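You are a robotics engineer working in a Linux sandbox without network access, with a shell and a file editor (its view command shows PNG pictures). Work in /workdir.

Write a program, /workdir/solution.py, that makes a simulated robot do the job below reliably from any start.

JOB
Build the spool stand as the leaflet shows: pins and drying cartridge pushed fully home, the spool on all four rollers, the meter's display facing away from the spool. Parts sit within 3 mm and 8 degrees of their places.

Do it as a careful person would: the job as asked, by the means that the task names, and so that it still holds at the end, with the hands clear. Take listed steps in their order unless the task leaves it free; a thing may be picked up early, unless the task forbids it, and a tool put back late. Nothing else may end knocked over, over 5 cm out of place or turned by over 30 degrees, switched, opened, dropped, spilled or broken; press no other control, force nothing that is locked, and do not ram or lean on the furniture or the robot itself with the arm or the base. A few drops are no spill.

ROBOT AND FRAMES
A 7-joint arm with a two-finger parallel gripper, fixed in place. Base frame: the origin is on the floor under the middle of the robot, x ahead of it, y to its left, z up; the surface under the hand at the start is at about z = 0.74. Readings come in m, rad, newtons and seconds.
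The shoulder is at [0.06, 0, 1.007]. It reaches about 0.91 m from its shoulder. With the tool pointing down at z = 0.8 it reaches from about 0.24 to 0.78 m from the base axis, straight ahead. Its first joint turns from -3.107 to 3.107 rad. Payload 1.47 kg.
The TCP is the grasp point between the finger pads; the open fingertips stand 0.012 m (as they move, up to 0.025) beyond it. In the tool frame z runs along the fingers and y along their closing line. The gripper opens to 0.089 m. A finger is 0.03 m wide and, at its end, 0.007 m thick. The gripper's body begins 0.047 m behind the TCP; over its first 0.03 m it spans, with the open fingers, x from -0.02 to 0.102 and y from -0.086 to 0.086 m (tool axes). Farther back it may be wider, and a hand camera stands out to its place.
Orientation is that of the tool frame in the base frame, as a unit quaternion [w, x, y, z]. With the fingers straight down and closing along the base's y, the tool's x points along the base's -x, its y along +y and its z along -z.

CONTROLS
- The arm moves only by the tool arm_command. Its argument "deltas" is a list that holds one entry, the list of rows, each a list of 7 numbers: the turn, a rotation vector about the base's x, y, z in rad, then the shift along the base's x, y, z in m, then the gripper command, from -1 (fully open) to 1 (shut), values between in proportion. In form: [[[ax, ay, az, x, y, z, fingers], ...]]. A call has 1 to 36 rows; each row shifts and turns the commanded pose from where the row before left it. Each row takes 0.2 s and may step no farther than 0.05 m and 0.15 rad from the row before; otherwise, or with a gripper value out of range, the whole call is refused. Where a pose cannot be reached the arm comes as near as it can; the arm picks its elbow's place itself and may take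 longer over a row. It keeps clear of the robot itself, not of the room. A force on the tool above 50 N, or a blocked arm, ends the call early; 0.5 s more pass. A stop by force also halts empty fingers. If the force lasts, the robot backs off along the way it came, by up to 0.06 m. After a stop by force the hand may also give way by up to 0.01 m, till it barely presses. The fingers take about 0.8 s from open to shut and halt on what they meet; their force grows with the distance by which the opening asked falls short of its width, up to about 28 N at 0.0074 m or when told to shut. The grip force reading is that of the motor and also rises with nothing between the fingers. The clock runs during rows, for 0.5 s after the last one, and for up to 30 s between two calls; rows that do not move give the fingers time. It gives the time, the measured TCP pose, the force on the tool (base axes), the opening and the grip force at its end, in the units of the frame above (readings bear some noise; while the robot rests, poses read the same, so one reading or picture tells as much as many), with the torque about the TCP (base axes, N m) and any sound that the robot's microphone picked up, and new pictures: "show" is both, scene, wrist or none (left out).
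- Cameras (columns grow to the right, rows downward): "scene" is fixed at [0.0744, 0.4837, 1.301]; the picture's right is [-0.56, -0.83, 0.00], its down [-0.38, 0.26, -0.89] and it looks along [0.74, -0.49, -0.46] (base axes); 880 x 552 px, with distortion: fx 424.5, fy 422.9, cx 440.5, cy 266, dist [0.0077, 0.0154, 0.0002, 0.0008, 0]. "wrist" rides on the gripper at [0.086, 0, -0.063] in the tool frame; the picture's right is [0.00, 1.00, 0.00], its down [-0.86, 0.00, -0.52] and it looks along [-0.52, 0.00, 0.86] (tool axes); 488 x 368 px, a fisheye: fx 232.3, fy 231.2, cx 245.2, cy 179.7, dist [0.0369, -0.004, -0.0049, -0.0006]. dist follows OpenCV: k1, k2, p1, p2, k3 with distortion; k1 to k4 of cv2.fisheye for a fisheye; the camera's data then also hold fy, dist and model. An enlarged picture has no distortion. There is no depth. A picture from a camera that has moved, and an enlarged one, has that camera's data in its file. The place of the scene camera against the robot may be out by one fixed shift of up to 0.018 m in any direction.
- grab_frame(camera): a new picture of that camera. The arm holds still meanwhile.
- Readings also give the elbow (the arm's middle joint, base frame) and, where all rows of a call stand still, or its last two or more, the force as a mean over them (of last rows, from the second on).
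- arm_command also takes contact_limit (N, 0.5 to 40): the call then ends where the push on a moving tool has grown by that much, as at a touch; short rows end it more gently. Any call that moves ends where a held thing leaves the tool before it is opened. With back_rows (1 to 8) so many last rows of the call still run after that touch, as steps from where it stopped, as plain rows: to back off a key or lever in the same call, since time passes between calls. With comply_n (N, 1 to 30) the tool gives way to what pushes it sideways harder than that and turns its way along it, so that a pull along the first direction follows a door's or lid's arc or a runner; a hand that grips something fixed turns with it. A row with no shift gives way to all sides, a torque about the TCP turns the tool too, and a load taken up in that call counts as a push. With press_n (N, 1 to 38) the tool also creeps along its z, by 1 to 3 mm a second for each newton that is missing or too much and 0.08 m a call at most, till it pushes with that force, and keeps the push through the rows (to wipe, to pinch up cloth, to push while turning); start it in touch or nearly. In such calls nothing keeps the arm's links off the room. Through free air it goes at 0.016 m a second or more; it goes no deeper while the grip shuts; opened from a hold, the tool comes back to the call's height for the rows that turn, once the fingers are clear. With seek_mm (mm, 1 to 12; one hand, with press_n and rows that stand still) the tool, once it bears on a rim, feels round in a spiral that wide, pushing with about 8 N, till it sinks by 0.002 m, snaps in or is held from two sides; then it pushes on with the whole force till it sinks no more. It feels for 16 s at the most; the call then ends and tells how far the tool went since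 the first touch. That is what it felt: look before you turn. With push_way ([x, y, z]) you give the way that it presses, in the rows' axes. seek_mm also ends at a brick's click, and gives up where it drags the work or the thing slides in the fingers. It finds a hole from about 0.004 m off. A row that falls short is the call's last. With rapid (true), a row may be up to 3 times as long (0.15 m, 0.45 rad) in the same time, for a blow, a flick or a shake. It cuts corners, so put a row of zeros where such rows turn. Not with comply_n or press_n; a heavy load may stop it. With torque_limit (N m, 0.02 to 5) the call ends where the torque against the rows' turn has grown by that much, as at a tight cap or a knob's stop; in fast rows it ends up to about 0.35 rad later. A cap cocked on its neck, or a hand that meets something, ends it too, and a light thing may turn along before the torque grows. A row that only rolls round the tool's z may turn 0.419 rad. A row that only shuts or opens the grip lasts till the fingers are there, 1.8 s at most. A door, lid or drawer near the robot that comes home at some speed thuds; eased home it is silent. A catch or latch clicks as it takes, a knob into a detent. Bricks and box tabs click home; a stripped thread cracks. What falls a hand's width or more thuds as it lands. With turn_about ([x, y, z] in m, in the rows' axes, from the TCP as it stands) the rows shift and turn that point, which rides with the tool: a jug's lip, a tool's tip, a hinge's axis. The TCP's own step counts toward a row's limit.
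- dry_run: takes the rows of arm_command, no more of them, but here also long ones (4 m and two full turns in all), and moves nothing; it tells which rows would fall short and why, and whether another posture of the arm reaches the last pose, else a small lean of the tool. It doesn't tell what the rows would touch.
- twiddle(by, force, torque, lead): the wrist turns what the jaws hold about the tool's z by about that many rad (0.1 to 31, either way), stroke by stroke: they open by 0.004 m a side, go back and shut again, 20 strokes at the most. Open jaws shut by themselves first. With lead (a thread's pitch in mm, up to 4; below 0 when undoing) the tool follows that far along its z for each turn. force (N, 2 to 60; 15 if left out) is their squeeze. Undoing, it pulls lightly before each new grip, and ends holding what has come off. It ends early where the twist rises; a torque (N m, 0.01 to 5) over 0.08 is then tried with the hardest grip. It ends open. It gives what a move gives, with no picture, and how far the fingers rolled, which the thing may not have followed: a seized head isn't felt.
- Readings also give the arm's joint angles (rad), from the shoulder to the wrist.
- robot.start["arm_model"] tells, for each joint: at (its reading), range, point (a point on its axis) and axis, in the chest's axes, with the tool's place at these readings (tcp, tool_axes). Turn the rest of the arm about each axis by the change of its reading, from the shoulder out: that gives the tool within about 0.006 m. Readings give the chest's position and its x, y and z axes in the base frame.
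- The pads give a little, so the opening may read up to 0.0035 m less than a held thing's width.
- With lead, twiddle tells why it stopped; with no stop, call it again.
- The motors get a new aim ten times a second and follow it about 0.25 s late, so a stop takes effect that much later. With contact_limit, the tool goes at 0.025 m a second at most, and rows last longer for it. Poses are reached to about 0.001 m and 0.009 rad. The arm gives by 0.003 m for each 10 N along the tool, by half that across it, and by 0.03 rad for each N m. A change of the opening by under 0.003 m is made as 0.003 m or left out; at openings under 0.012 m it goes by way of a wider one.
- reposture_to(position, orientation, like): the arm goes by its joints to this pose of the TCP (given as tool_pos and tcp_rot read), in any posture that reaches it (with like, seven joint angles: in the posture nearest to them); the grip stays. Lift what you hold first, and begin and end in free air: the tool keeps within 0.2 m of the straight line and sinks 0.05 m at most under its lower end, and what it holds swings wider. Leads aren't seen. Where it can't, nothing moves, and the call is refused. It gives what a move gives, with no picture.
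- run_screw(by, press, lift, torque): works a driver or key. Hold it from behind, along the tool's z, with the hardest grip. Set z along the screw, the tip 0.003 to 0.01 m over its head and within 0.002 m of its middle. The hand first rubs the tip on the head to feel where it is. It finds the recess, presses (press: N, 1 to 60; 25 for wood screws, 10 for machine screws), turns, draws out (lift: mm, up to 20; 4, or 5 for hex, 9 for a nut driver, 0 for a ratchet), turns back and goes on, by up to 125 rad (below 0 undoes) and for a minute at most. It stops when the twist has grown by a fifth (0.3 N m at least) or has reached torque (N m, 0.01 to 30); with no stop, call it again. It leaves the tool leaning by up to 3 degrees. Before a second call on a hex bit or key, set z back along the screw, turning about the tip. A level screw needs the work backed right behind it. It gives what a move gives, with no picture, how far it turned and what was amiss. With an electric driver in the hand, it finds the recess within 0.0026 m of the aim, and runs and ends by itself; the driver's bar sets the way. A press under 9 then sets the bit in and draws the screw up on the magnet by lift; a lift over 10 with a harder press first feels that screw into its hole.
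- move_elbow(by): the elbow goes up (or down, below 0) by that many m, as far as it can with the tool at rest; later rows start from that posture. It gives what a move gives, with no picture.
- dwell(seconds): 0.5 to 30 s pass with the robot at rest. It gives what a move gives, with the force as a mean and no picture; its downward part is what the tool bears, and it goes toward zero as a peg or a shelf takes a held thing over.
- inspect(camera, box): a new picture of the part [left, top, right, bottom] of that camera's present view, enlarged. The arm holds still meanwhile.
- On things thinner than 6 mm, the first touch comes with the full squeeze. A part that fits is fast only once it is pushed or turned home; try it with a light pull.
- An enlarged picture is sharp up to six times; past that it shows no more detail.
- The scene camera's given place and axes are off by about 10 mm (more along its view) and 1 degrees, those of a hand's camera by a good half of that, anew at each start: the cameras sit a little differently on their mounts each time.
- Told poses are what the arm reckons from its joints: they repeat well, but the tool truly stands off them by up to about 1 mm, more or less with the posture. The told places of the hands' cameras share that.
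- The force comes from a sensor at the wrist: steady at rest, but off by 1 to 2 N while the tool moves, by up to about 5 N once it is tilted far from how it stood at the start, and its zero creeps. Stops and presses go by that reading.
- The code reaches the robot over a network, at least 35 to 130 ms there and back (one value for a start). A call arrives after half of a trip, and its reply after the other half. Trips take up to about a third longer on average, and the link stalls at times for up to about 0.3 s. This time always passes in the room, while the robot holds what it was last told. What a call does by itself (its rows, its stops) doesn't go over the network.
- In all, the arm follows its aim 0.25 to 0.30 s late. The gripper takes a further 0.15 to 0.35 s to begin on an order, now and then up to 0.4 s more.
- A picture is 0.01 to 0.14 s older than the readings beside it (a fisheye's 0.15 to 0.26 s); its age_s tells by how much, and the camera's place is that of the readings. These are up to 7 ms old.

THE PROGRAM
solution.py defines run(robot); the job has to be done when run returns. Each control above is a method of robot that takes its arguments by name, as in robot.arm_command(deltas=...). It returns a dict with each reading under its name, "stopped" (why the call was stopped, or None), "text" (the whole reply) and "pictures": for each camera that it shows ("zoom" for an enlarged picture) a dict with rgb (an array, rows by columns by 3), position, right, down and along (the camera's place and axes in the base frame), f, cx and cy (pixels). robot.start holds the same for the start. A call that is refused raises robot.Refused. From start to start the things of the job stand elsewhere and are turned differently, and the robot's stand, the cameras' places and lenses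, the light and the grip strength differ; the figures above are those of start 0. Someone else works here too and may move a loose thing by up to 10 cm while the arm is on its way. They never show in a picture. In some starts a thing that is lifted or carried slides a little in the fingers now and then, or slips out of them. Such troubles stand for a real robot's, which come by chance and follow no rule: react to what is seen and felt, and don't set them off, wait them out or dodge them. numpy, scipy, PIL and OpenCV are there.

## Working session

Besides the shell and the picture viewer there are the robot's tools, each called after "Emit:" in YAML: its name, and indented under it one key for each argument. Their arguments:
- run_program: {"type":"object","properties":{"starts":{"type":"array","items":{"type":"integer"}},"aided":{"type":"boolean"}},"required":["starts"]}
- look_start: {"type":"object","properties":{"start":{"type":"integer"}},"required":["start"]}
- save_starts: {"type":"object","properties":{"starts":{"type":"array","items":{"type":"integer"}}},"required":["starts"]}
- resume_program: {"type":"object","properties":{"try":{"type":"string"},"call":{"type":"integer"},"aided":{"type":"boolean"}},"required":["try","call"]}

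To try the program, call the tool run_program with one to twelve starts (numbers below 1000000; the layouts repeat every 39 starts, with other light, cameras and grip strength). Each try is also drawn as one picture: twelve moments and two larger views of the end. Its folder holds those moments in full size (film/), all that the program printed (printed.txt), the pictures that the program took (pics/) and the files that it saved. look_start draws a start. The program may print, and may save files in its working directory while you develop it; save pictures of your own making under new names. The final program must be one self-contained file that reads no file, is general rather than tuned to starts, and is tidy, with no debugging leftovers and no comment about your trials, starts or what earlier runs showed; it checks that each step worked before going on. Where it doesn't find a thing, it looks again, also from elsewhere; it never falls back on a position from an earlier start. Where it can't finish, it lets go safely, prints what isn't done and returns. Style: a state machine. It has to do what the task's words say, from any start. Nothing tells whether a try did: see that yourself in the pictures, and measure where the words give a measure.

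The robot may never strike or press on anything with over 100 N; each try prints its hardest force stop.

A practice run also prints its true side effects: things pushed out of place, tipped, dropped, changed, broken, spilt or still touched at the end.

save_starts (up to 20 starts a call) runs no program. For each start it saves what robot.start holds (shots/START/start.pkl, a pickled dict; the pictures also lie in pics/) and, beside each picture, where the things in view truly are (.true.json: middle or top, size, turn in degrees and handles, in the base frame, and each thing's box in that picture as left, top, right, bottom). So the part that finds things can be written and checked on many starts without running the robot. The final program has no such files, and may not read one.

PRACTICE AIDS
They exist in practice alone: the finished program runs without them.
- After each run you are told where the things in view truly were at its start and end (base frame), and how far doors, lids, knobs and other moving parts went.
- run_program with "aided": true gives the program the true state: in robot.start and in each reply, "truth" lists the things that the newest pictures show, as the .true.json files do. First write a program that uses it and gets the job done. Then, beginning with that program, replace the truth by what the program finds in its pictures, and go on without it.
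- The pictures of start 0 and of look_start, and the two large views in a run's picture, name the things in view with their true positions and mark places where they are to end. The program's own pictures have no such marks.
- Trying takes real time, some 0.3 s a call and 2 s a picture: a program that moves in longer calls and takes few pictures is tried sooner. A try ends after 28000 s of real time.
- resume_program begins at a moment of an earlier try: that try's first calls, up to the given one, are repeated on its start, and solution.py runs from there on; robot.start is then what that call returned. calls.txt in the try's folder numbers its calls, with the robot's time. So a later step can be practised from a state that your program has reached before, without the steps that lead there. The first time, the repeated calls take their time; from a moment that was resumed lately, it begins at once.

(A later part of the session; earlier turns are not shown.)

Emit:
run_program:
  starts: [9]

```text
start 9: the program ran to its end; ended at 1 s after 10 calls; force stops 0; side effects: none; picture: runs/005_start9/film.png
truly, at the start (base frame, m): roller stand base middle [0.312, 0.4, 0.766], turned 28.0 degrees; orange roller middle [0.137, 0.502, 0.764], turned 64.0 degrees; yellow axle pin middle [0.076, 0.533, 0.764], turned 153.0 degrees; orange roller middle [0.163, 0.552, 0.764], turned 64.0 degrees; yellow axle pin middle [0.101, 0.583, 0.764], turned 153.0 degrees; orange roller middle [0.374, 0.202, 0.764], turned 47.0 degrees; yellow axle pin middle [0.425, 0.155, 0.764], turned 137.0 degrees; orange roller middle [0.412, 0.243, 0.764], turned 47.0 degrees; yellow axle pin middle [0.463, 0.196, 0.764], turned 137.0 degrees; small red spool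 middle [0.259, 0.631, 0.828], turned -55.0 degrees; white drying cartridge middle [0.596, 0.42, 0.776], turned 175.0 degrees; green filament guide middle [0.603, 0.144, 0.782], turned -21.0 degrees; damp meter middle [0.535, 0.266, 0.756], turned -123.0 degrees; roller holder middle [0.423, 0.196, 0.751], turned -43.0 degrees; cartridge rest middle [0.591, 0.42, 0.748], turned -5.0 degrees; guide holder middle [0.592, 0.116, 0.746], turned -21.0 degrees
truly, at the end (base frame, m): roller stand base middle [0.312, 0.4, 0.766], turned 28.0 degrees; orange roller middle [0.137, 0.502, 0.764], turned 64.0 degrees; yellow axle pin middle [0.076, 0.533, 0.764], turned 153.0 degrees; orange roller middle [0.163, 0.552, 0.764], turned 64.0 degrees; yellow axle pin middle [0.101, 0.583, 0.764], turned 153.0 degrees; orange roller middle [0.374, 0.202, 0.764], turned 47.0 degrees; yellow axle pin middle [0.425, 0.155, 0.764], turned 137.0 degrees; orange roller middle [0.412, 0.243, 0.764], turned 47.0 degrees; yellow axle pin middle [0.463, 0.196, 0.764], turned 137.0 degrees; small red spool middle [0.259, 0.631, 0.828], turned -55.0 degrees; white drying cartridge middle [0.596, 0.42, 0.776], turned 175.0 degrees; green filament guide middle [0.603, 0.144, 0.782], turned -21.0 degrees; damp meter middle [0.535, 0.266, 0.756], turned -123.0 degrees; roller holder middle [0.423, 0.196, 0.751], turned -43.0 degrees; cartridge rest middle [0.591, 0.42, 0.748], turned -5.0 degrees; guide holder middle [0.592, 0.116, 0.746], turned -21.0 degrees
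391.5, 'age_s': 0.024}
[100, 110, 230, 220] (548, 880, 3) {'position': array([0.0681, 0.4982, 1.2886]), 'right': array([-0.0974, -0.9952,  0.    ]), 'down': array([-0.8319,  0.0814, -0.549 ]), 'along': array([ 0.5463, -0.0535, -0.8359]), 'f': 1786.1, 'cx': 1795.0, 'cy': 774.7, 'age_s': 0.028}
[180, 80, 310, 190] (548, 880, 3) {'position': array([0.0681, 0.4982, 1.2886]), 'right': array([-0.0974, -0.9952,  0.    ]), 'down': array([-0.8319,  0.0814, -0.549 ]), 'along': array([ 0.5463, -0.0535, -0.8359]), 'f': 1786.1, 'cx': 1407.8, 'cy': 925.8, 'age_s': 0.021}
[230, 40, 400, 170] (548, 880, 3) {'position': array([0.0681, 0.4982, 1.2886]), 'right': array([-0.0974, -0.9952,  0.    ]), 'down': array([-0.8319,  0.0814, -0.549 ]), 'along': array([ 0.5463, -0.0535, -0.8359]), 'f': 1515.1, 'cx': 968.1, 'cy': 953.8, 'age_s': 0.045}
[150, 190, 290, 320] (548, 880, 3) {'position': array([0.0681, 0.4982, 1.2886]), 'right': array([-0.0974, -0.9952,  0.    ]), 'down': array([-0.8319,  0.0814, -0.549 ]), 'along': array([ 0.5463, -0.0535, -0.8359]), 'f': 1509.2, 'cx': 1362.0, 'cy': 320.7, 'age_s': 0.015}
[220, 140, 380, 290] (548, 880, 3) {'position': array([0.0681, 0.4982, 1.2886]), 'right': array([-0.0974, -0.9952,  0.    ]), 'down': array([-0.8319,  0.0814, -0.549 ]), 'along': array([ 0.5463, -0.0535, -0.8359]), 'f': 1306.8, 'cx': 950.4, 'cy': 460.5, 'age_s': 0.042}
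[400, 260, 560, 390] (548, 880, 3) {'position': array([0.0681, 0.4982, 1.2886]), 'right': array([-0.0974, -0.9952,  0.    ]), 'down': array([-0.8319,  0.0814, -0.549 ]), 'along': array([ 0.5463, -0.0535, -0.8359]), 'f': 1508.3, 'cx': 274.3, 'cy': 25.4, 'age_s': 0.035}
[320, 380, 460, 550] (548, 880, 3) {'position': array([0.0681, 0.4982, 1.2886]), 'right': array([-0.0974, -0.9952,  0.    ]), 'down': array([-0.8319,  0.0814, -0.549 ]), 'along': array([ 0.5463, -0.0535, -0.8359]), 'f': 1172.7, 'cx': 604.8, 'cy': -373.8, 'age_s': 0.039}
[410, 140, 640, 300] (548, 880, 3) {'position': array([0.0681, 0.4982, 1.2886]), 'right': array([-0.0974, -0.9952,  0.    ]), 'down': array([-0.8319,  0.0814, -0.549 ]), 'along': array([ 0.5463, -0.0535, -0.8359]), 'f': 1224.9, 'cx': 153.1, 'cy': 431.6, 'age_s': 0.022}
[260, 270, 390, 400] (548, 880, 3) {'position': array([0.0681, 0.4982, 1.2886]), 'right': array([-0.0974, -0.9952,  0.    ]), 'down': array([-0.8319,  0.0814, -0.549 ]), 'along': array([ 0.5463, -0.0535, -0.8359]), 'f': 1508.3, 'cx': 925.0, 'cy': -16.8, 'age_s': 0.016}
4.21 times; it has an f, cx and cy of its own
```

```bash
cd /workdir; ls runs/005_start9 runs/005_start9/*/; cat runs/005_start9/calls.txt; python3 - <<'E'
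from PIL import Image
import glob,numpy as np
fs=sorted(glob.glob('runs/005_start9/pics/*zoom*.png'))
print(fs)
ims=[np.array(Image.open(f).convert('RGB')) for f in fs]
Image.fromarray(np.vstack([np.hstack(ims[0:2]),np.hstack(ims[2:4]),np.hstack(ims[4:6])])).save('dev/a.png')
Image.fromarray(np.vstack([np.hstack(ims[6:8]),np.hstack(ims[8:10])])).save('dev/b.png')
E
```

```text
runs/005_start9:
calls.txt
film
film.png
pics
printed.txt
solution.py

runs/005_start9/film/:
00_0s.png
01_0s.png
02_0s.png
03_0s.png
04_0s.png
05_0s.png
06_1s.png
07_1s.png
08_1s.png
09_1s.png
10_1s.png
11_1s.png

runs/005_start9/pics/:
000_scene.json
000_scene.png
000_wrist.json
000_wrist.png
001_zoom.json
001_zoom.png
002_zoom.json
002_zoom.png
003_zoom.json
003_zoom.png
004_zoom.json
004_zoom.png
005_zoom.json
005_zoom.png
006_zoom.json
006_zoom.png
007_zoom.json
007_zoom.png
008_zoom.json
008_zoom.png
009_zoom.json
009_zoom.png
010_zoom.json
010_zoom.png
1 0.1 s inspect
2 0.1 s inspect
3 0.2 s inspect
4 0.3 s inspect
5 0.3 s inspect
6 0.4 s inspect
7 0.5 s inspect
8 0.5 s inspect
9 0.6 s inspect
10 0.6 s inspect
['runs/005_start9/pics/001_zoom.png', 'runs/005_start9/pics/002_zoom.png', 'runs/005_start9/pics/003_zoom.png', 'runs/005_start9/pics/004_zoom.png', 'runs/005_start9/pics/005_zoom.png', 'runs/005_start9/pics/006_zoom.png', 'runs/005_start9/pics/007_zoom.png', 'runs/005_start9/pics/008_zoom.png', 'runs/005_start9/pics/009_zoom.png', 'runs/005_start9/pics/010_zoom.png']
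```

View /workdir/dev/a.png

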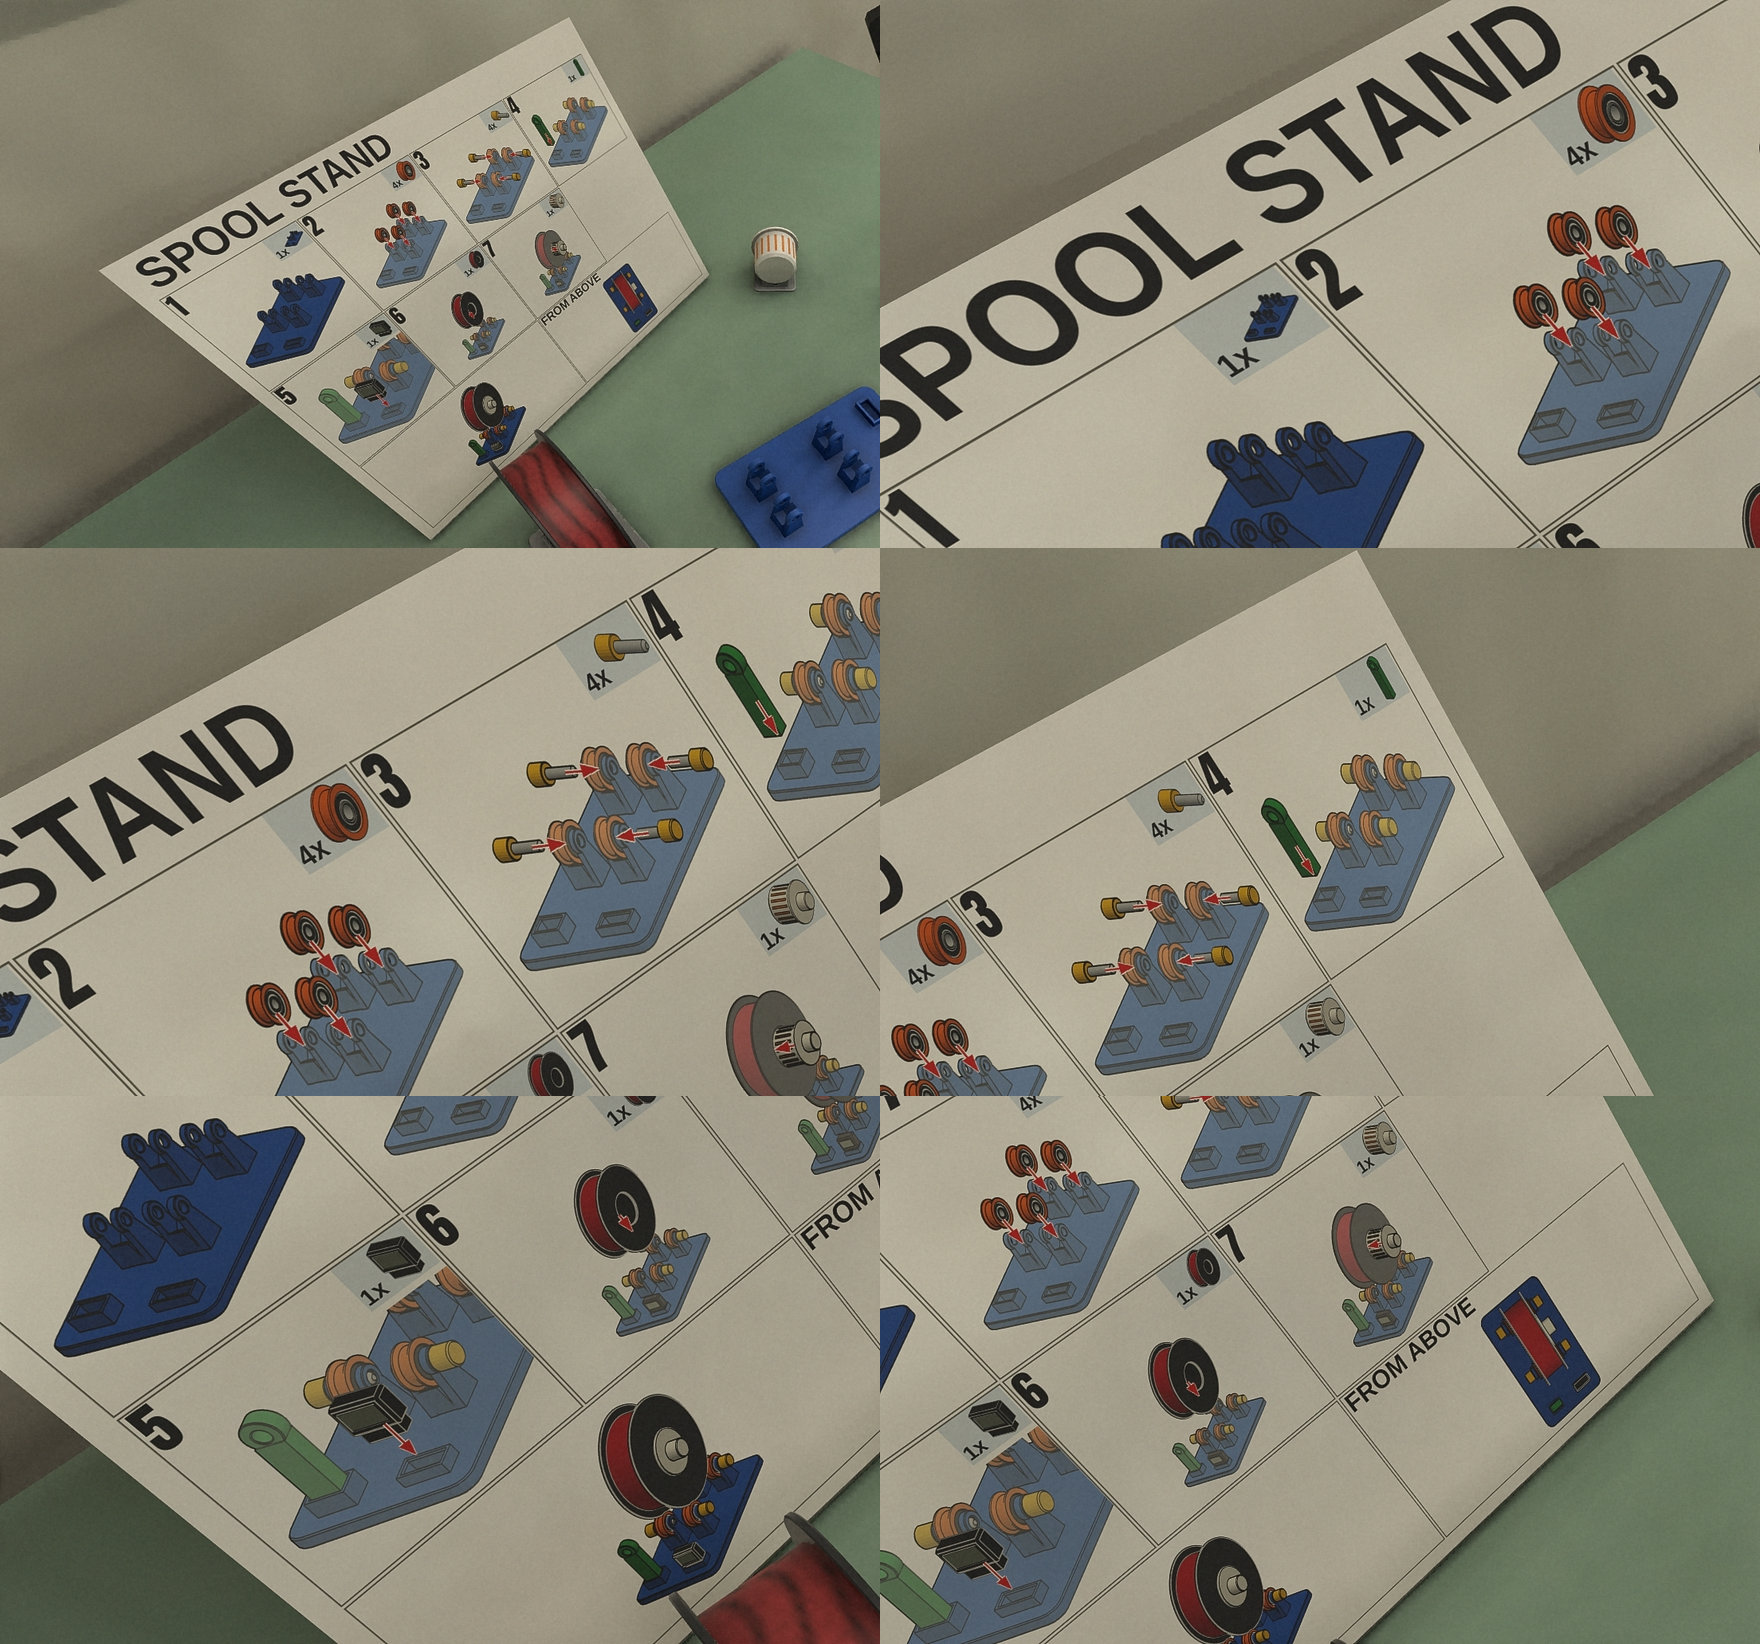

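View /workdir/dev/b.png

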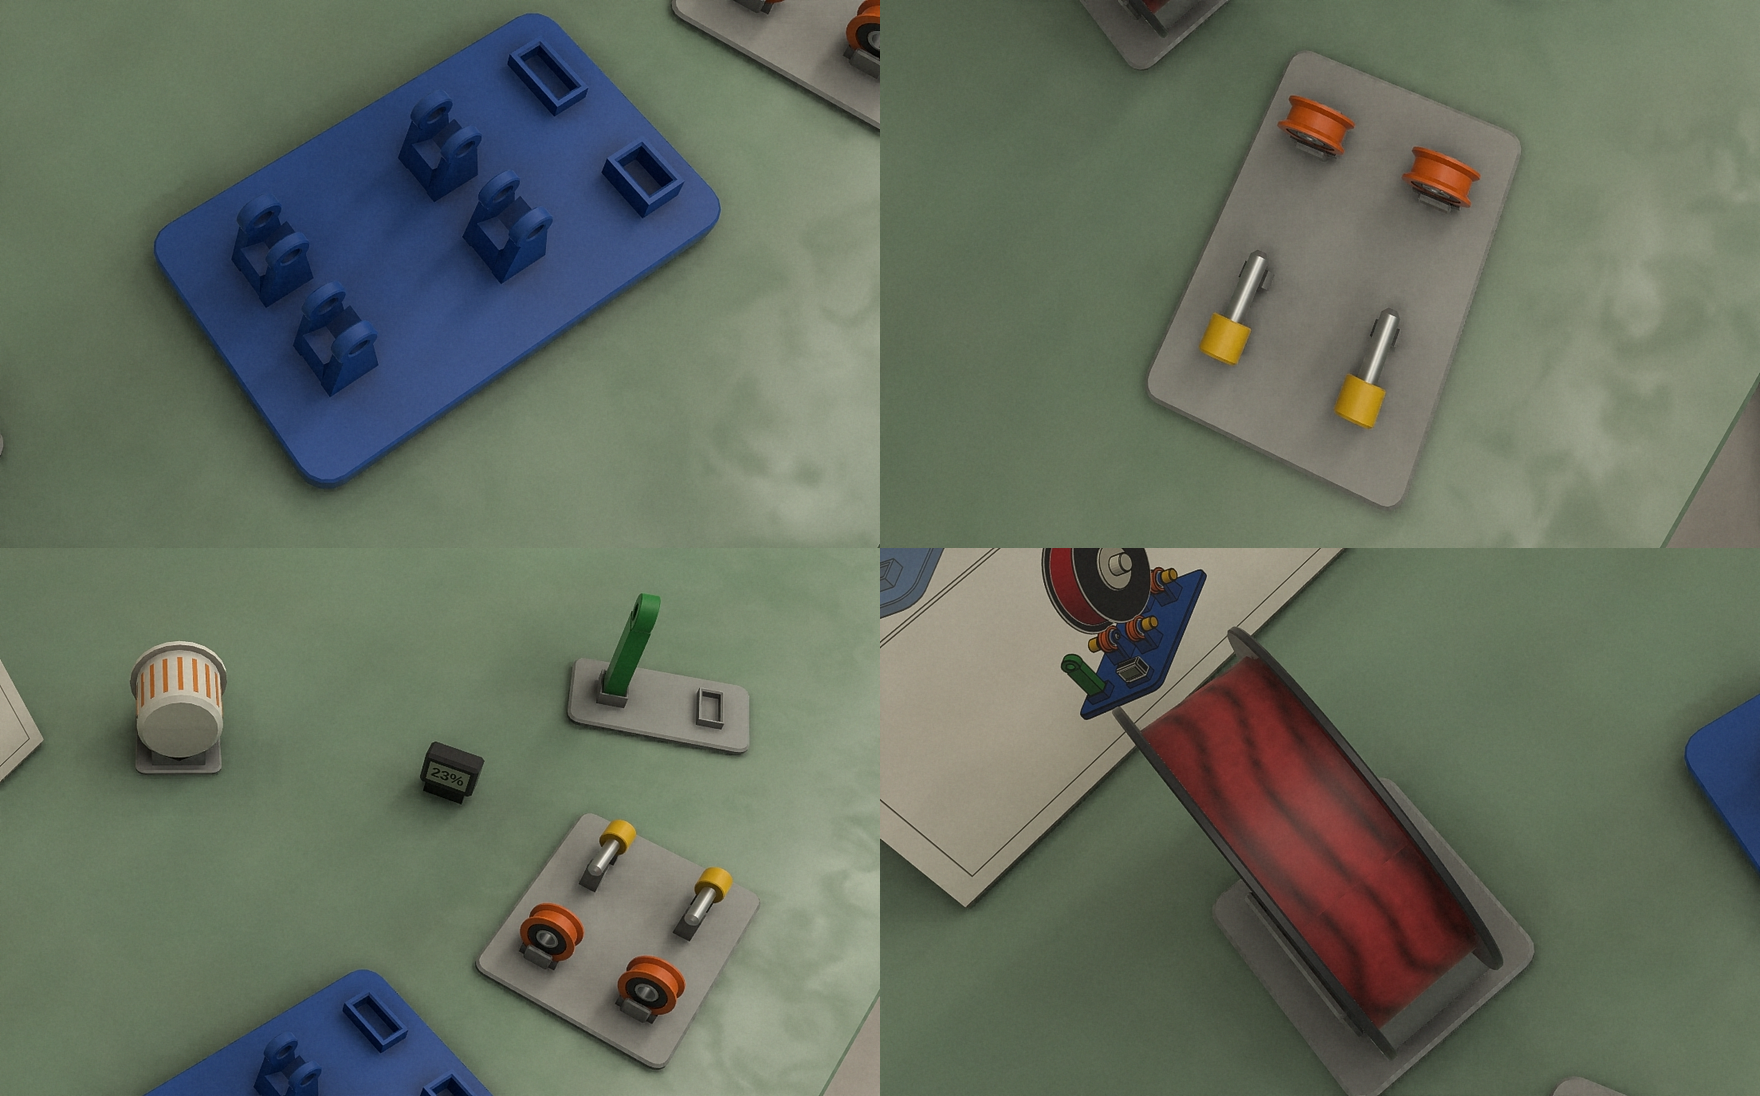

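View /workdir/runs/005_start9/film.png

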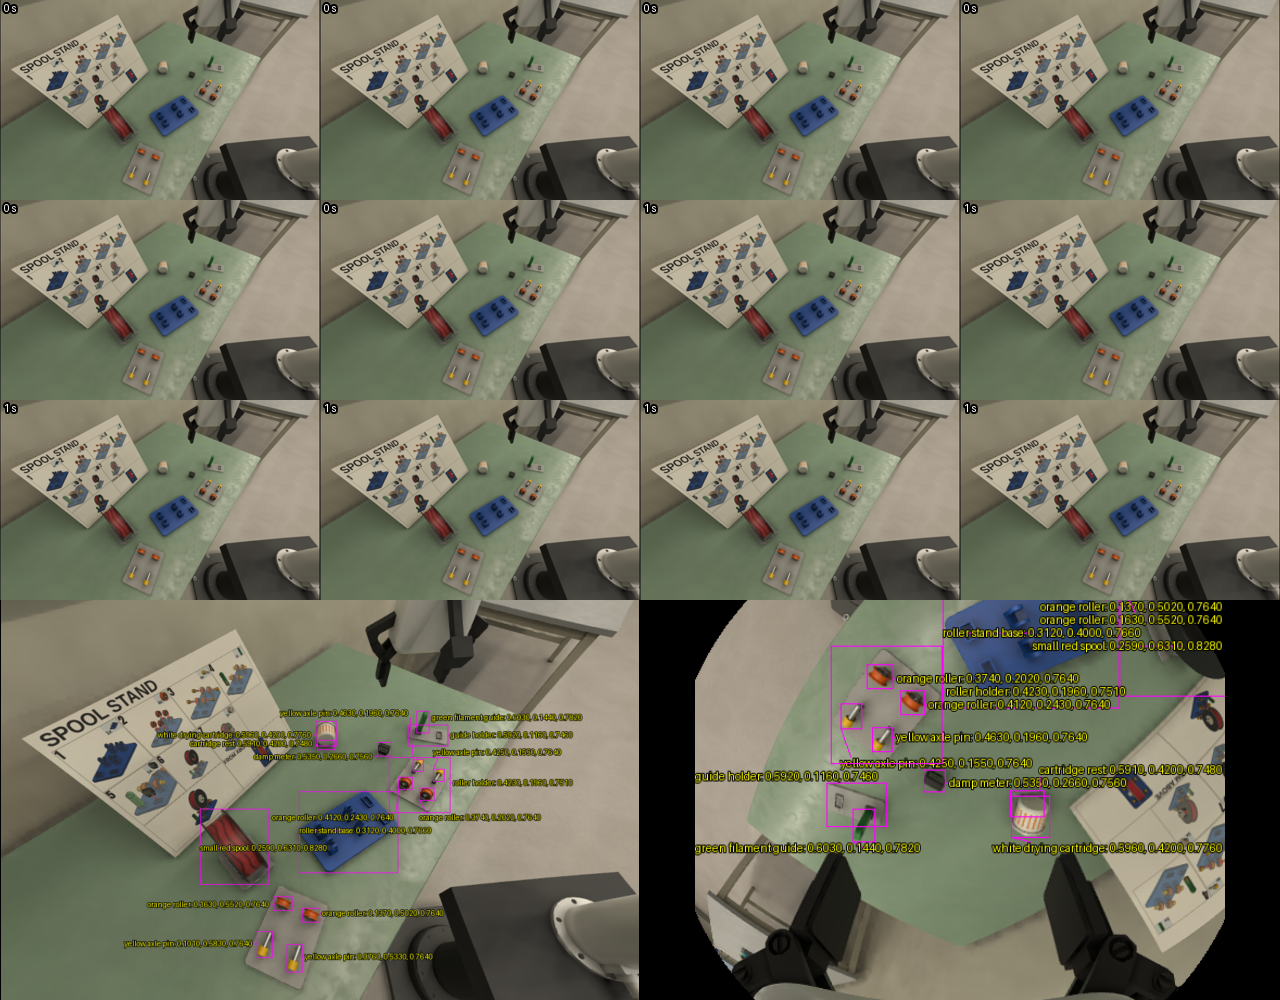

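```bash
cd /workdir; python3 -c "
import cv2,scipy,numpy,PIL;print(cv2.__version__,scipy.__version__,numpy.__version__,PIL.__version__)"; pip list 2>/dev/null | head -40; which gcc g++ cc; df -h /workdir | tail -1; python3 - <<'E'
import pickle
for i in range(0,41,3):
    s=pickle.load(open(f'/workdir/shots/{i}/start.pkl','rb'))
    w=s['pictures']['wrist']; c=s['pictures']['scene']
    print(i,w['f'],w['fy'],w['cx'],w['cy'],w['dist'],'|',c['f'],c['cx'],c['cy'],c['dist'], s['joint angles'])
E
```

```text
4.12.0 1.16.1 2.3.5 12.3.0
/dev/vda        252G  1.5G   80G   2% /
0 232.3 231.2 245.2 179.7 [ 0.0369 -0.004  -0.0049 -0.0006] | 424.5 440.5 266.0 [0.0077 0.0154 0.0002 0.0008 0.    ] [1.471, -0.679, -1.197, 2.101, -0.639, 1.372, -2.628]
3 232.3 231.2 245.2 179.7 [ 0.0369 -0.004  -0.0049 -0.0006] | 404.6 440.5 266.0 [0.0077 0.0154 0.0002 0.0008 0.    ] [-1.756, -0.817, 1.08, 2.066, 0.698, 1.548, 2.274]
6 232.3 231.2 245.2 179.7 [ 0.0369 -0.004  -0.0049 -0.0006] | 434.0 440.5 266.0 [0.0077 0.0154 0.0002 0.0008 0.    ] [1.545, -0.714, -1.107, 2.185, -0.641, 1.374, -2.438]
9 232.3 231.2 245.2 179.7 [ 0.0369 -0.004  -0.0049 -0.0006] | 358.5 440.5 266.0 [0.0077 0.0154 0.0002 0.0008 0.    ] [0.635, 0.021, 0.04, 1.805, -0.002, 1.314, -2.466]
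12 232.3 231.2 245.2 179.7 [ 0.0369 -0.004  -0.0049 -0.0006] | 361.0 440.5 266.0 [0.0077 0.0154 0.0002 0.0008 0.    ] [1.562, -0.782, -1.122, 2.162, -0.696, 1.429, -2.436]
15 232.3 231.2 245.2 179.7 [ 0.0369 -0.004  -0.0049 -0.0006] | 350.6 440.5 266.0 [0.0077 0.0154 0.0002 0.0008 0.    ] [0.527, 0.017, 0.059, 1.874, -0.002, 1.25, -2.553]
18 232.3 231.2 245.2 179.7 [ 0.0369 -0.004  -0.0049 -0.0006] | 401.6 440.5 266.0 [0.0077 0.0154 0.0002 0.0008 0.    ] [0.74, 0.04, 0.03, 1.655, 0.0, 1.447, -2.372]
21 232.3 231.2 245.2 179.7 [ 0.0369 -0.004  -0.0049 -0.0006] | 467.0 440.5 266.0 [0.0077 0.0154 0.0002 0.0008 0.    ] [1.073, -0.574, -0.44, 2.22, -0.236, 1.454, -2.416]
24 232.3 231.2 245.2 179.7 [ 0.0369 -0.004  -0.0049 -0.0006] | 414.1 440.5 266.0 [0.0077 0.0154 0.0002 0.0008 0.    ] [-0.7, -0.237, 0.143, 2.049, 0.035, 1.325, 2.573]
27 232.3 231.2 245.2 179.7 [ 0.0369 -0.004  -0.0049 -0.0006] | 303.4 440.5 266.0 [0.0077 0.0154 0.0002 0.0008 0.    ] [1.077, -0.222, 0.009, 1.906, 0.002, 1.457, -2.056]
30 232.3 231.2 245.2 179.7 [ 0.0369 -0.004  -0.0049 -0.0006] | 378.2 440.5 266.0 [0.0077 0.0154 0.0002 0.0008 0.    ] [1.395, 0.082, 0.003, 1.847, 0.0, 1.213, -1.744]
33 232.3 231.2 245.2 179.7 [ 0.0369 -0.004  -0.0049 -0.0006] | 350.5 440.5 266.0 [0.0077 0.0154 0.0002 0.0008 0.    ] [1.648, -0.723, -1.1, 2.136, -0.639, 1.422, -2.358]
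36 232.3 231.2 245.2 179.7 [ 0.0369 -0.004  -0.0049 -0.0006] | 448.6 440.5 266.0 [0.0077 0.0154 0.0002 0.0008 0.    ] [0.405, 0.028, 0.159, 1.946, -0.005, 1.169, -2.574]
39 232.3 231.2 245.2 179.7 [ 0.0369 -0.004  -0.0049 -0.0006] | 464.7 440.5 266.0 [0.0077 0.0154 0.0002 0.0008 0.    ] [1.033, -0.401, -0.365, 2.084, -0.141, 1.436, -2.428]which: no gcc in (/usr/local/sbin:/usr/local/bin:/usr/sbin:/usr/bin:/sbin:/bin)
which: no g++ in (/usr/local/sbin:/usr/local/bin:/usr/sbin:/usr/bin:/sbin:/bin)
which: no cc in (/usr/local/sbin:/usr/local/bin:/usr/sbin:/usr/bin:/sbin:/bin)
```

```bash
cd /workdir; cat > dev/lib.py <<'E'
import numpy as np, pickle, math
from scipy.spatial.transform import Rotation as Rot
def Rq(q): return Rot.from_quat([q[1],q[2],q[3],q[0]]).as_matrix()
def Rz(a): return Rot.from_euler('z',a).as_matrix()
def down(yaw,tilt=0.0):
    c,s=math.cos(yaw),math.sin(yaw)
    return np.array([[c,s,0],[s,-c,0],[0,0,-1.]])@Rot.from_euler('y',tilt).as_matrix()
class Arm:
    def __init__(s,robot):
        s.robot=robot; s.r=robot.start; s.g=-1.; s.log=[]
    @property
    def p(s): return np.array(s.r['tool_pos'])
    @property
    def R(s): return Rq(s.r['tcp_rot'])
    def rows(s,rows,**k):
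        s.r=s.robot.arm_command(deltas=[[list(map(float,r)) for r in rows]],**k); return s.r
    def go(s,p,R=None,step=0.04,rstep=0.14,hold=1,**k):
        R=s.R if R is None else R
        d=np.array(p)-s.p; w=Rot.from_matrix(R@s.R.T).as_rotvec()
        n=int(max(1,math.ceil(np.linalg.norm(d)/step),math.ceil(np.linalg.norm(w)/rstep)))
        rows=[[*(w/n),*(d/n),s.g]]*n+[[0,0,0,0,0,0,s.g]]*hold
        for i in range(0,len(rows),36):
            s.rows(rows[i:i+36],**k)
            if s.r['stopped']: break
        print('go',np.round(p,4),'err',np.round((s.p-p)*1000,2),np.round(Rot.from_matrix(s.R@R.T).as_rotvec(),4),s.r['stopped'],s.r['force'],s.r['joint angles'],'t',s.r['time'])
        return s.r
    def grip(s,g,n=1):
        s.g=g; s.rows([[0,0,0,0,0,0,g]]*n); print('grip',g,s.r['opening'],s.r['grip_force'],s.r['force'],s.r['time'])
    def keep(s,tag,r,cam):
        p=dict(r['pictures'][cam]); p.update(tag=tag,tp=s.p,tR=s.R,opening=s.r['opening'],truth=r.get('truth'),q=s.r['joint angles']); s.log.append(p); return p
    def shot(s,tag,cam='wrist'): return s.keep(tag,s.robot.grab_frame(camera=cam),cam)
    def zoom(s,tag,box,cam='wrist'): return s.keep(tag,s.robot.inspect(camera=cam,box=[int(b) for b in box]),'zoom')
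    def zoom_at(s,tag,P,half):
        q=s.R.T@(np.array(P)-s.p)-np.array([0.086,0,-0.063])
        v=np.array([[0,1,0],[-0.8555,0,-0.5178],[-0.5178,0,0.8555]])@q
        th=math.atan2(math.hypot(v[0],v[1]),v[2]); td=th*(1+0.0369*th**2-0.004*th**4-0.0049*th**6)
        u=np.array([245.2,179.7])+232*td*v[:2]/max(1e-9,math.hypot(v[0],v[1]))
        return s.zoom(tag,[max(0,u[0]-half),max(0,u[1]-half*.75),min(488,u[0]+half),min(368,u[1]+half*.75)])
    def aim(s,P,yaw,dist,tilt=0.0):
        R=down(yaw,tilt); al=R@np.array([-0.5178,0,0.8555])
        return np.array(P)-al*dist-R@np.array([0.086,0,-0.063]),R
    def save(s,name='log.pkl'): pickle.dump(s.log,open(name,'wb'))
E
cat > solution.py <<'E'
import sys,os,time
print(os.getcwd())
sys.path.insert(0,'/workdir/dev')
from lib import *
def run(robot):
    a=Arm(robot)
    print([m for m in dir(robot) if not m.startswith('_')])
    B=np.array([0.468,-0.073,0.76])
    p,R=a.aim(B,np.pi,0.28); a.go(p,R); print(a.r['text'])
    a.shot('b0'); z=a.zoom_at('b0z',B,120); print({k:v for k,v in z.items() if k not in('rgb','truth')}, z['rgb'].shape)
    a.zoom('corner',[10,10,130,100])
    for g in [-1,-0.5,0,0.33,0.64,0.8,1]:
        a.grip(g); a.shot('g%.2f'%g); a.zoom('gz',[150,190,340,332])
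    a.save()
E
```

```text
(no output)
```

Emit:
run_program:
  starts: [0]
  aided: true

```text
start 0: the program ran to its end; ended at 12 s after 25 calls; force stops 0; side effects: none; picture: runs/006_start0/film.png
truly, at the start (base frame, m): roller stand base middle [0.468, -0.073, 0.766], turned -93.0 degrees; orange roller middle [0.33, 0.058, 0.764], turned 1.0 degrees; yellow axle pin middle [0.329, 0.127, 0.764], turned 91.0 degrees; orange roller middle [0.386, 0.058, 0.764], turned 1.0 degrees; yellow axle pin middle [0.385, 0.127, 0.764], turned 91.0 degrees; orange roller middle [0.331, -0.196, 0.764], turned 2.0 degrees; yellow axle pin middle [0.333, -0.265, 0.764], turned 92.0 degrees; orange roller middle [0.387, -0.194, 0.764], turned 2.0 degrees; yellow axle pin middle [0.389, -0.263, 0.764], turned 92.0 degrees; small red spool middle [0.6, 0.188, 0.828], turned -91.0 degrees; white drying cartridge middle [0.505, -0.227, 0.776], turned 73.0 degrees; green filament guide middle [0.441, -0.385, 0.782], turned -79.0 degrees; damp meter middle [0.6, -0.402, 0.756], turned -148.0 degrees; roller holder middle [0.358, 0.098, 0.751], turned -89.0 degrees; cartridge rest middle [0.506, -0.223, 0.748], turned -107.0 degrees; spool chock middle [0.6, 0.188, 0.756], turned -88.0 degrees
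truly, at the end (base frame, m): roller stand base middle [0.468, -0.073, 0.766], turned -93.0 degrees; orange roller middle [0.33, 0.058, 0.764], turned 1.0 degrees; yellow axle pin middle [0.329, 0.127, 0.764], turned 91.0 degrees; orange roller middle [0.386, 0.058, 0.764], turned 1.0 degrees; yellow axle pin middle [0.385, 0.127, 0.764], turned 91.0 degrees; orange roller middle [0.331, -0.196, 0.764], turned 2.0 degrees; yellow axle pin middle [0.333, -0.265, 0.764], turned 92.0 degrees; orange roller middle [0.387, -0.194, 0.764], turned 2.0 degrees; yellow axle pin middle [0.389, -0.263, 0.764], turned 92.0 degrees; small red spool middle [0.6, 0.188, 0.828], turned -91.0 degrees; white drying cartridge middle [0.505, -0.227, 0.776], turned 73.0 degrees; green filament guide middle [0.441, -0.385, 0.782], turned -79.0 degrees; damp meter middle [0.6, -0.402, 0.756], turned -148.0 degrees; roller holder middle [0.36, -0.235, 0.751], turned -88.0 degrees; cartridge rest middle [0.506, -0.223, 0.748], turned -107.0 degrees; roller holder middle [0.358, 0.098, 0.751], turned -89.0 degrees
/workdir/runs/006_start0
['Refused', 'start']
go [ 0.409  -0.073   0.9365] err [ 0.08  0.4  -0.14] [-0.    -0.002 -0.002] None [0.1, 0.2, 0.0] [1.11, -0.894, -1.091, 2.419, -0.791, 1.335, -2.677] t 1.4
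time: 1.4
tool_pos: [0.4091, -0.0726, 0.9364]
tcp_rot: [0.001, 0.001, 1.0, 0.0]
force: [0.1, 0.2, 0.0]
moment: [-0.02, 0.0, 0.0]
opening: 0.0888
grip_force: 0.0
joint angles: [1.11, -0.894, -1.091, 2.419, -0.791, 1.335, -2.677]
elbow: [0.0069, -0.2119, 1.2091]
joints allow a turn about the tool's z of: [6.283, -0.524]
chest position: [-0.0, 0.0, 1.007]
chest axes: [[1.0, 0.0, 0.0], [0.0, 1.0, 0.0], [0.0, 0.0, 1.0]]
{'position': array([ 0.3228, -0.0731,  1.0002]), 'right': array([ 1.4e-03,  1.0e+00, -4.0e-04]), 'down': array([ 0.8555, -0.0009,  0.5178]), 'along': array([ 0.5178, -0.001 , -0.8555]), 'f': 411.8, 'cx': 246.7, 'cy': 245.5, 'age_s': 0.176, 'tag': 'b0z', 'tp': array([ 0.4091, -0.0726,  0.9364]), 'tR': array([[-9.999960e-01,  1.999996e-03,  1.999996e-03],
       [ 1.999996e-03,  9.999980e-01, -1.999996e-06],
       [-1.999996e-03,  1.999996e-06, -9.999980e-01]]), 'opening': 0.0888, 'q': [1.11, -0.894, -1.091, 2.419, -0.791, 1.335, -2.677]} (488, 488, 3)
grip -1 0.0888 0.1 [0.1, 0.2, 0.0] 2.6
grip -0.5 0.0668 0.0 [0.1, 0.2, -0.1] 4.3
grip 0 0.0439 0.2 [0.2, 0.2, -0.1] 5.8
grip 0.33 0.03 0.0 [0.2, 0.3, -0.1] 7.2
grip 0.64 0.0161 0.1 [0.1, 0.2, 0.0] 8.7
grip 0.8 0.0079 0.1 [0.0, 0.3, -0.1] 10.2
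grip 1 0.0 22.7 [0.0, 0.2, -0.2] 11.7
```

```bash
cd /workdir; cat > dev/mont.py <<'E'
import sys,pickle,numpy as np,cv2
from PIL import Image
def mont(ims,cols,out,labels=None,size=None):
    ims=[np.ascontiguousarray(i).copy() for i in ims]
    if size: ims=[cv2.resize(i,None,fx=size/i.shape[1],fy=size/i.shape[1],interpolation=cv2.INTER_AREA if size<i.shape[1] else cv2.INTER_CUBIC) for i in ims]
    h=max(i.shape[0] for i in ims); w=max(i.shape[1] for i in ims)
    rows=(len(ims)+cols-1)//cols
    M=np.zeros((rows*h,cols*w,3),np.uint8)
    for k,i in enumerate(ims):
        if labels: cv2.putText(i,str(labels[k]),(3,14),0,0.5,(255,255,0),1)
        M[k//cols*h:k//cols*h+i.shape[0],k%cols*w:k%cols*w+i.shape[1]]=i
    Image.fromarray(M).save(out)
if __name__=='__main__':
    L=pickle.load(open(sys.argv[1],'rb')); cols=int(sys.argv[2])
    idx=eval(sys.argv[3]) if len(sys.argv)>3 else range(len(L))
    size=int(sys.argv[4]) if len(sys.argv)>4 else None
    mont([L[i]['rgb'] for i in idx],cols,'/workdir/dev/a.png',[f"{i} {L[i].get('tag')}" for i in idx],size)
E
python3 dev/mont.py runs/006_start0/log.pkl 4 "[0,1,2,3,7,9,11,15,10,12,14,16]"
```

```text
(no output)
```

View /workdir/dev/a.png

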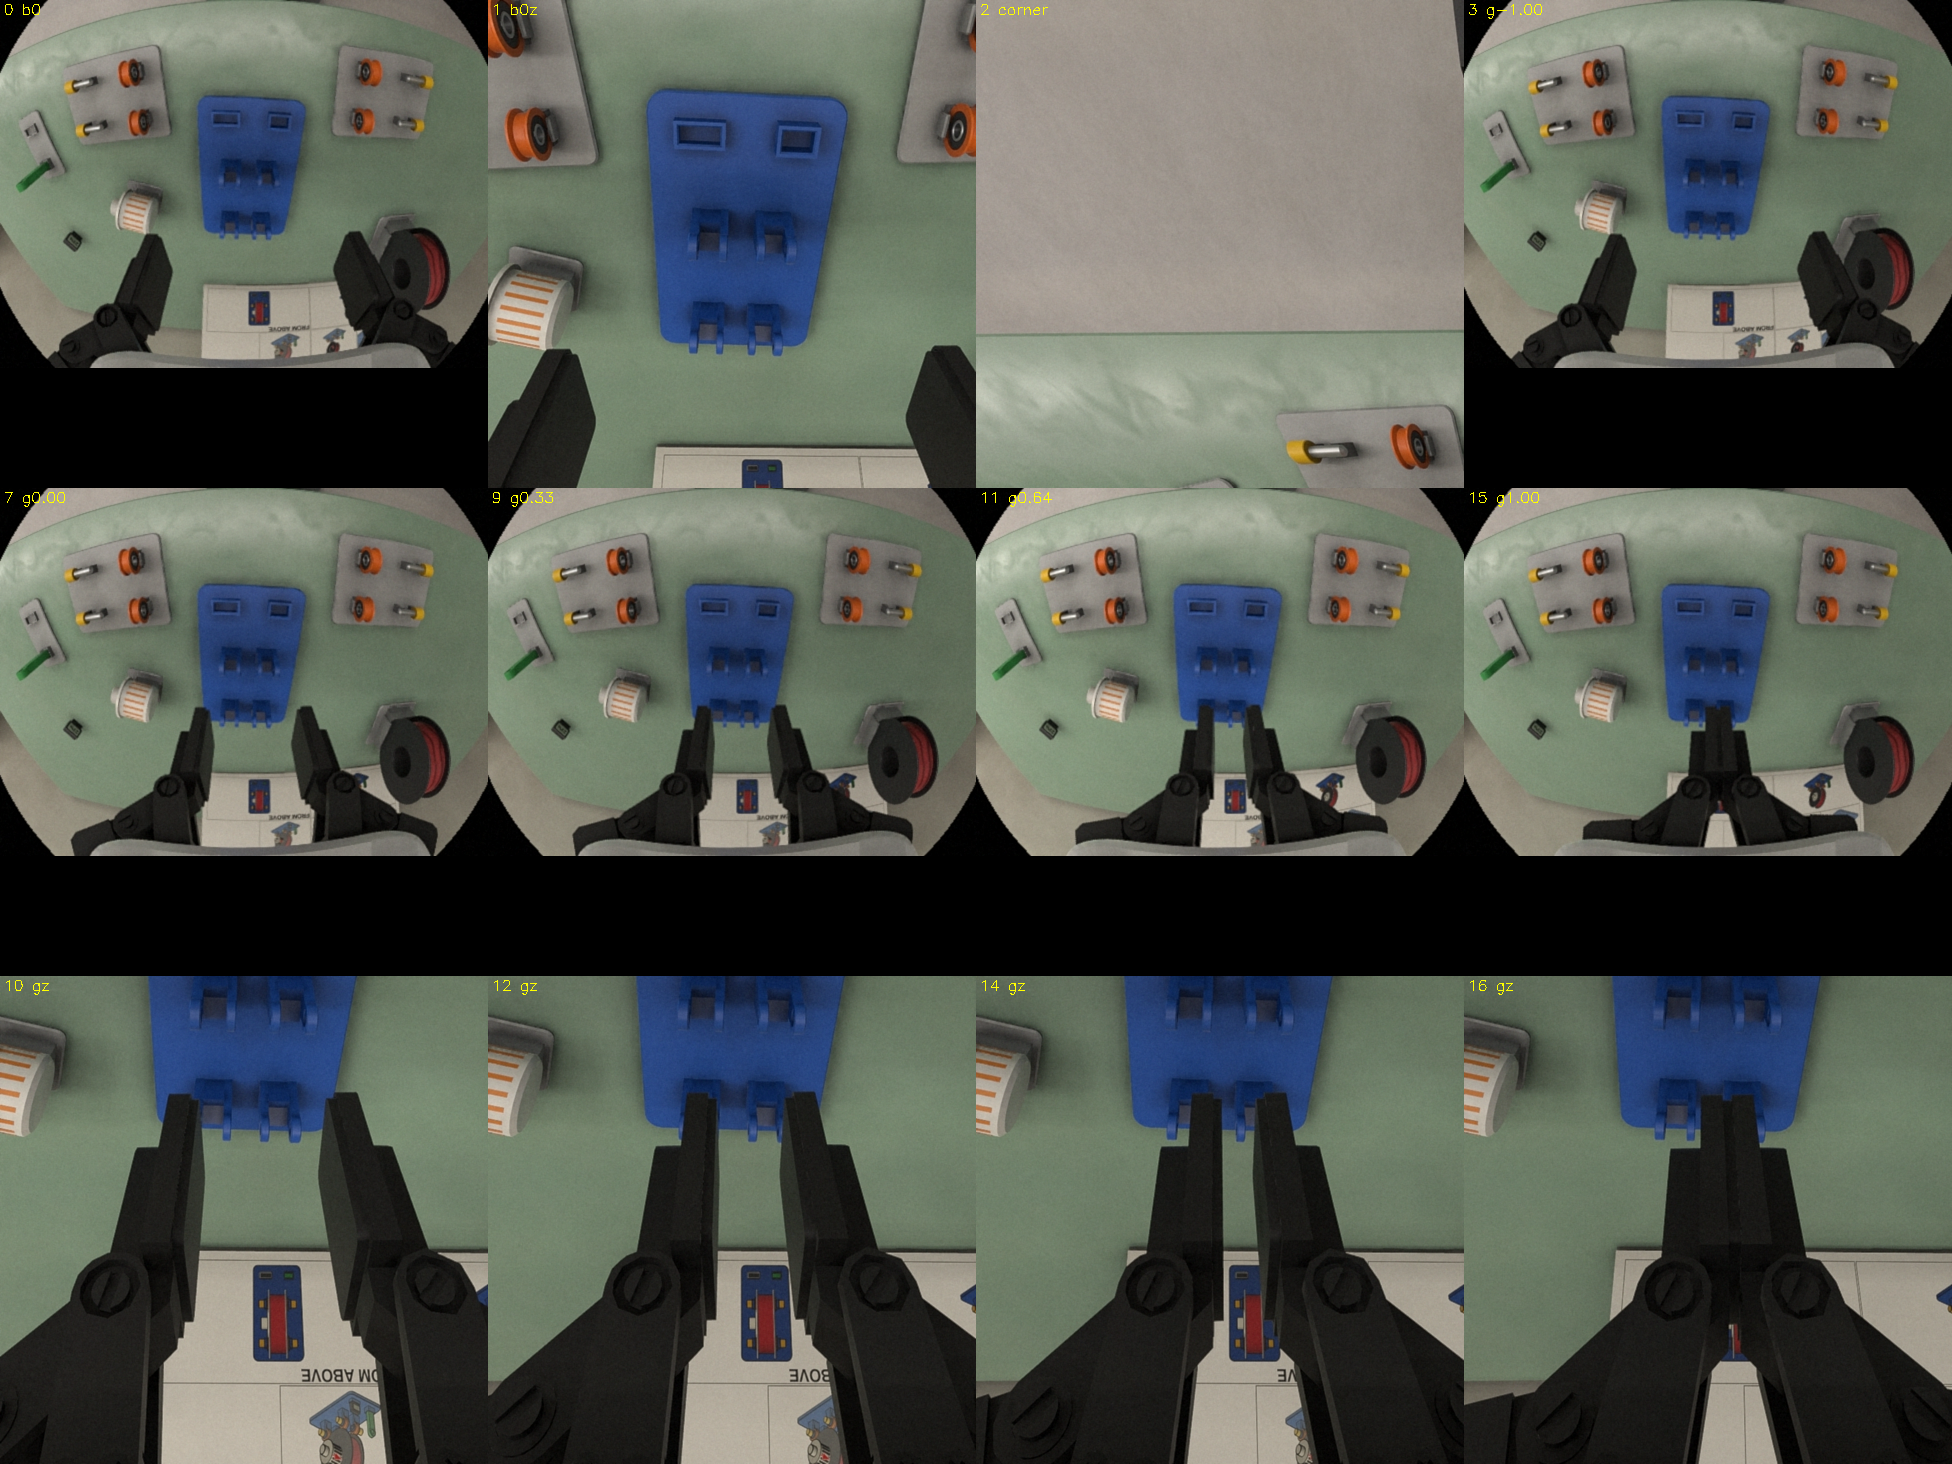

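```bash
cd /workdir; cat > solution.py <<'E'
import sys,os,time
sys.path.insert(0,'/workdir/dev')
from lib import *
def run(robot):
    a=Arm(robot)
    B=np.array([0.468,-0.073,0.76]); Rb=Rz(np.radians(-93))
    def L(x,y,z): return np.array([0.468,-0.073,0])+Rb@np.array([x,y,0])+[0,0,z]
    cur=[np.pi]
    def view(P,yaw,dist,tilt=0):
        p,R=a.aim(P,yaw,dist,tilt)
        while abs(yaw-cur[0])>2:
            cur[0]+=np.sign(yaw-cur[0])*1.5; a.go([a.p[0],a.p[1],max(a.p[2],0.95)],down(cur[0]))
        cur[0]=yaw
        a.go(p,R,hold=2)
    for k,yaw in enumerate(np.radians([177,132,87,42,-3,-48,-93,-138])):
        view(B,yaw,0.27); a.zoom_at('base',B,100)
        if k in(0,2,4,6):
            view(B,yaw,0.25,0.54); a.zoom_at('basetop',B,100)
        if k in (0,2,4,6):
            view(L(0,0.02,0.78),yaw,0.17); a.zoom_at('fork',L(0.02,0.0,0.775),40); a.zoom_at('fork',L(-0.02,0.075,0.775),40)
            a.zoom_at('sock',L(0.03,-0.07,0.75),35); a.zoom_at('sock',L(-0.035,-0.07,0.75),35)
        if k in (0,2,6):
            view(L(0,0.0,0.79),yaw,0.24,-0.5); a.zoom_at('side',L(0.02,0,0.772),30); a.zoom_at('side',L(0,0,0.76),100)
    a.save()
E
```

```text
(no output)
```

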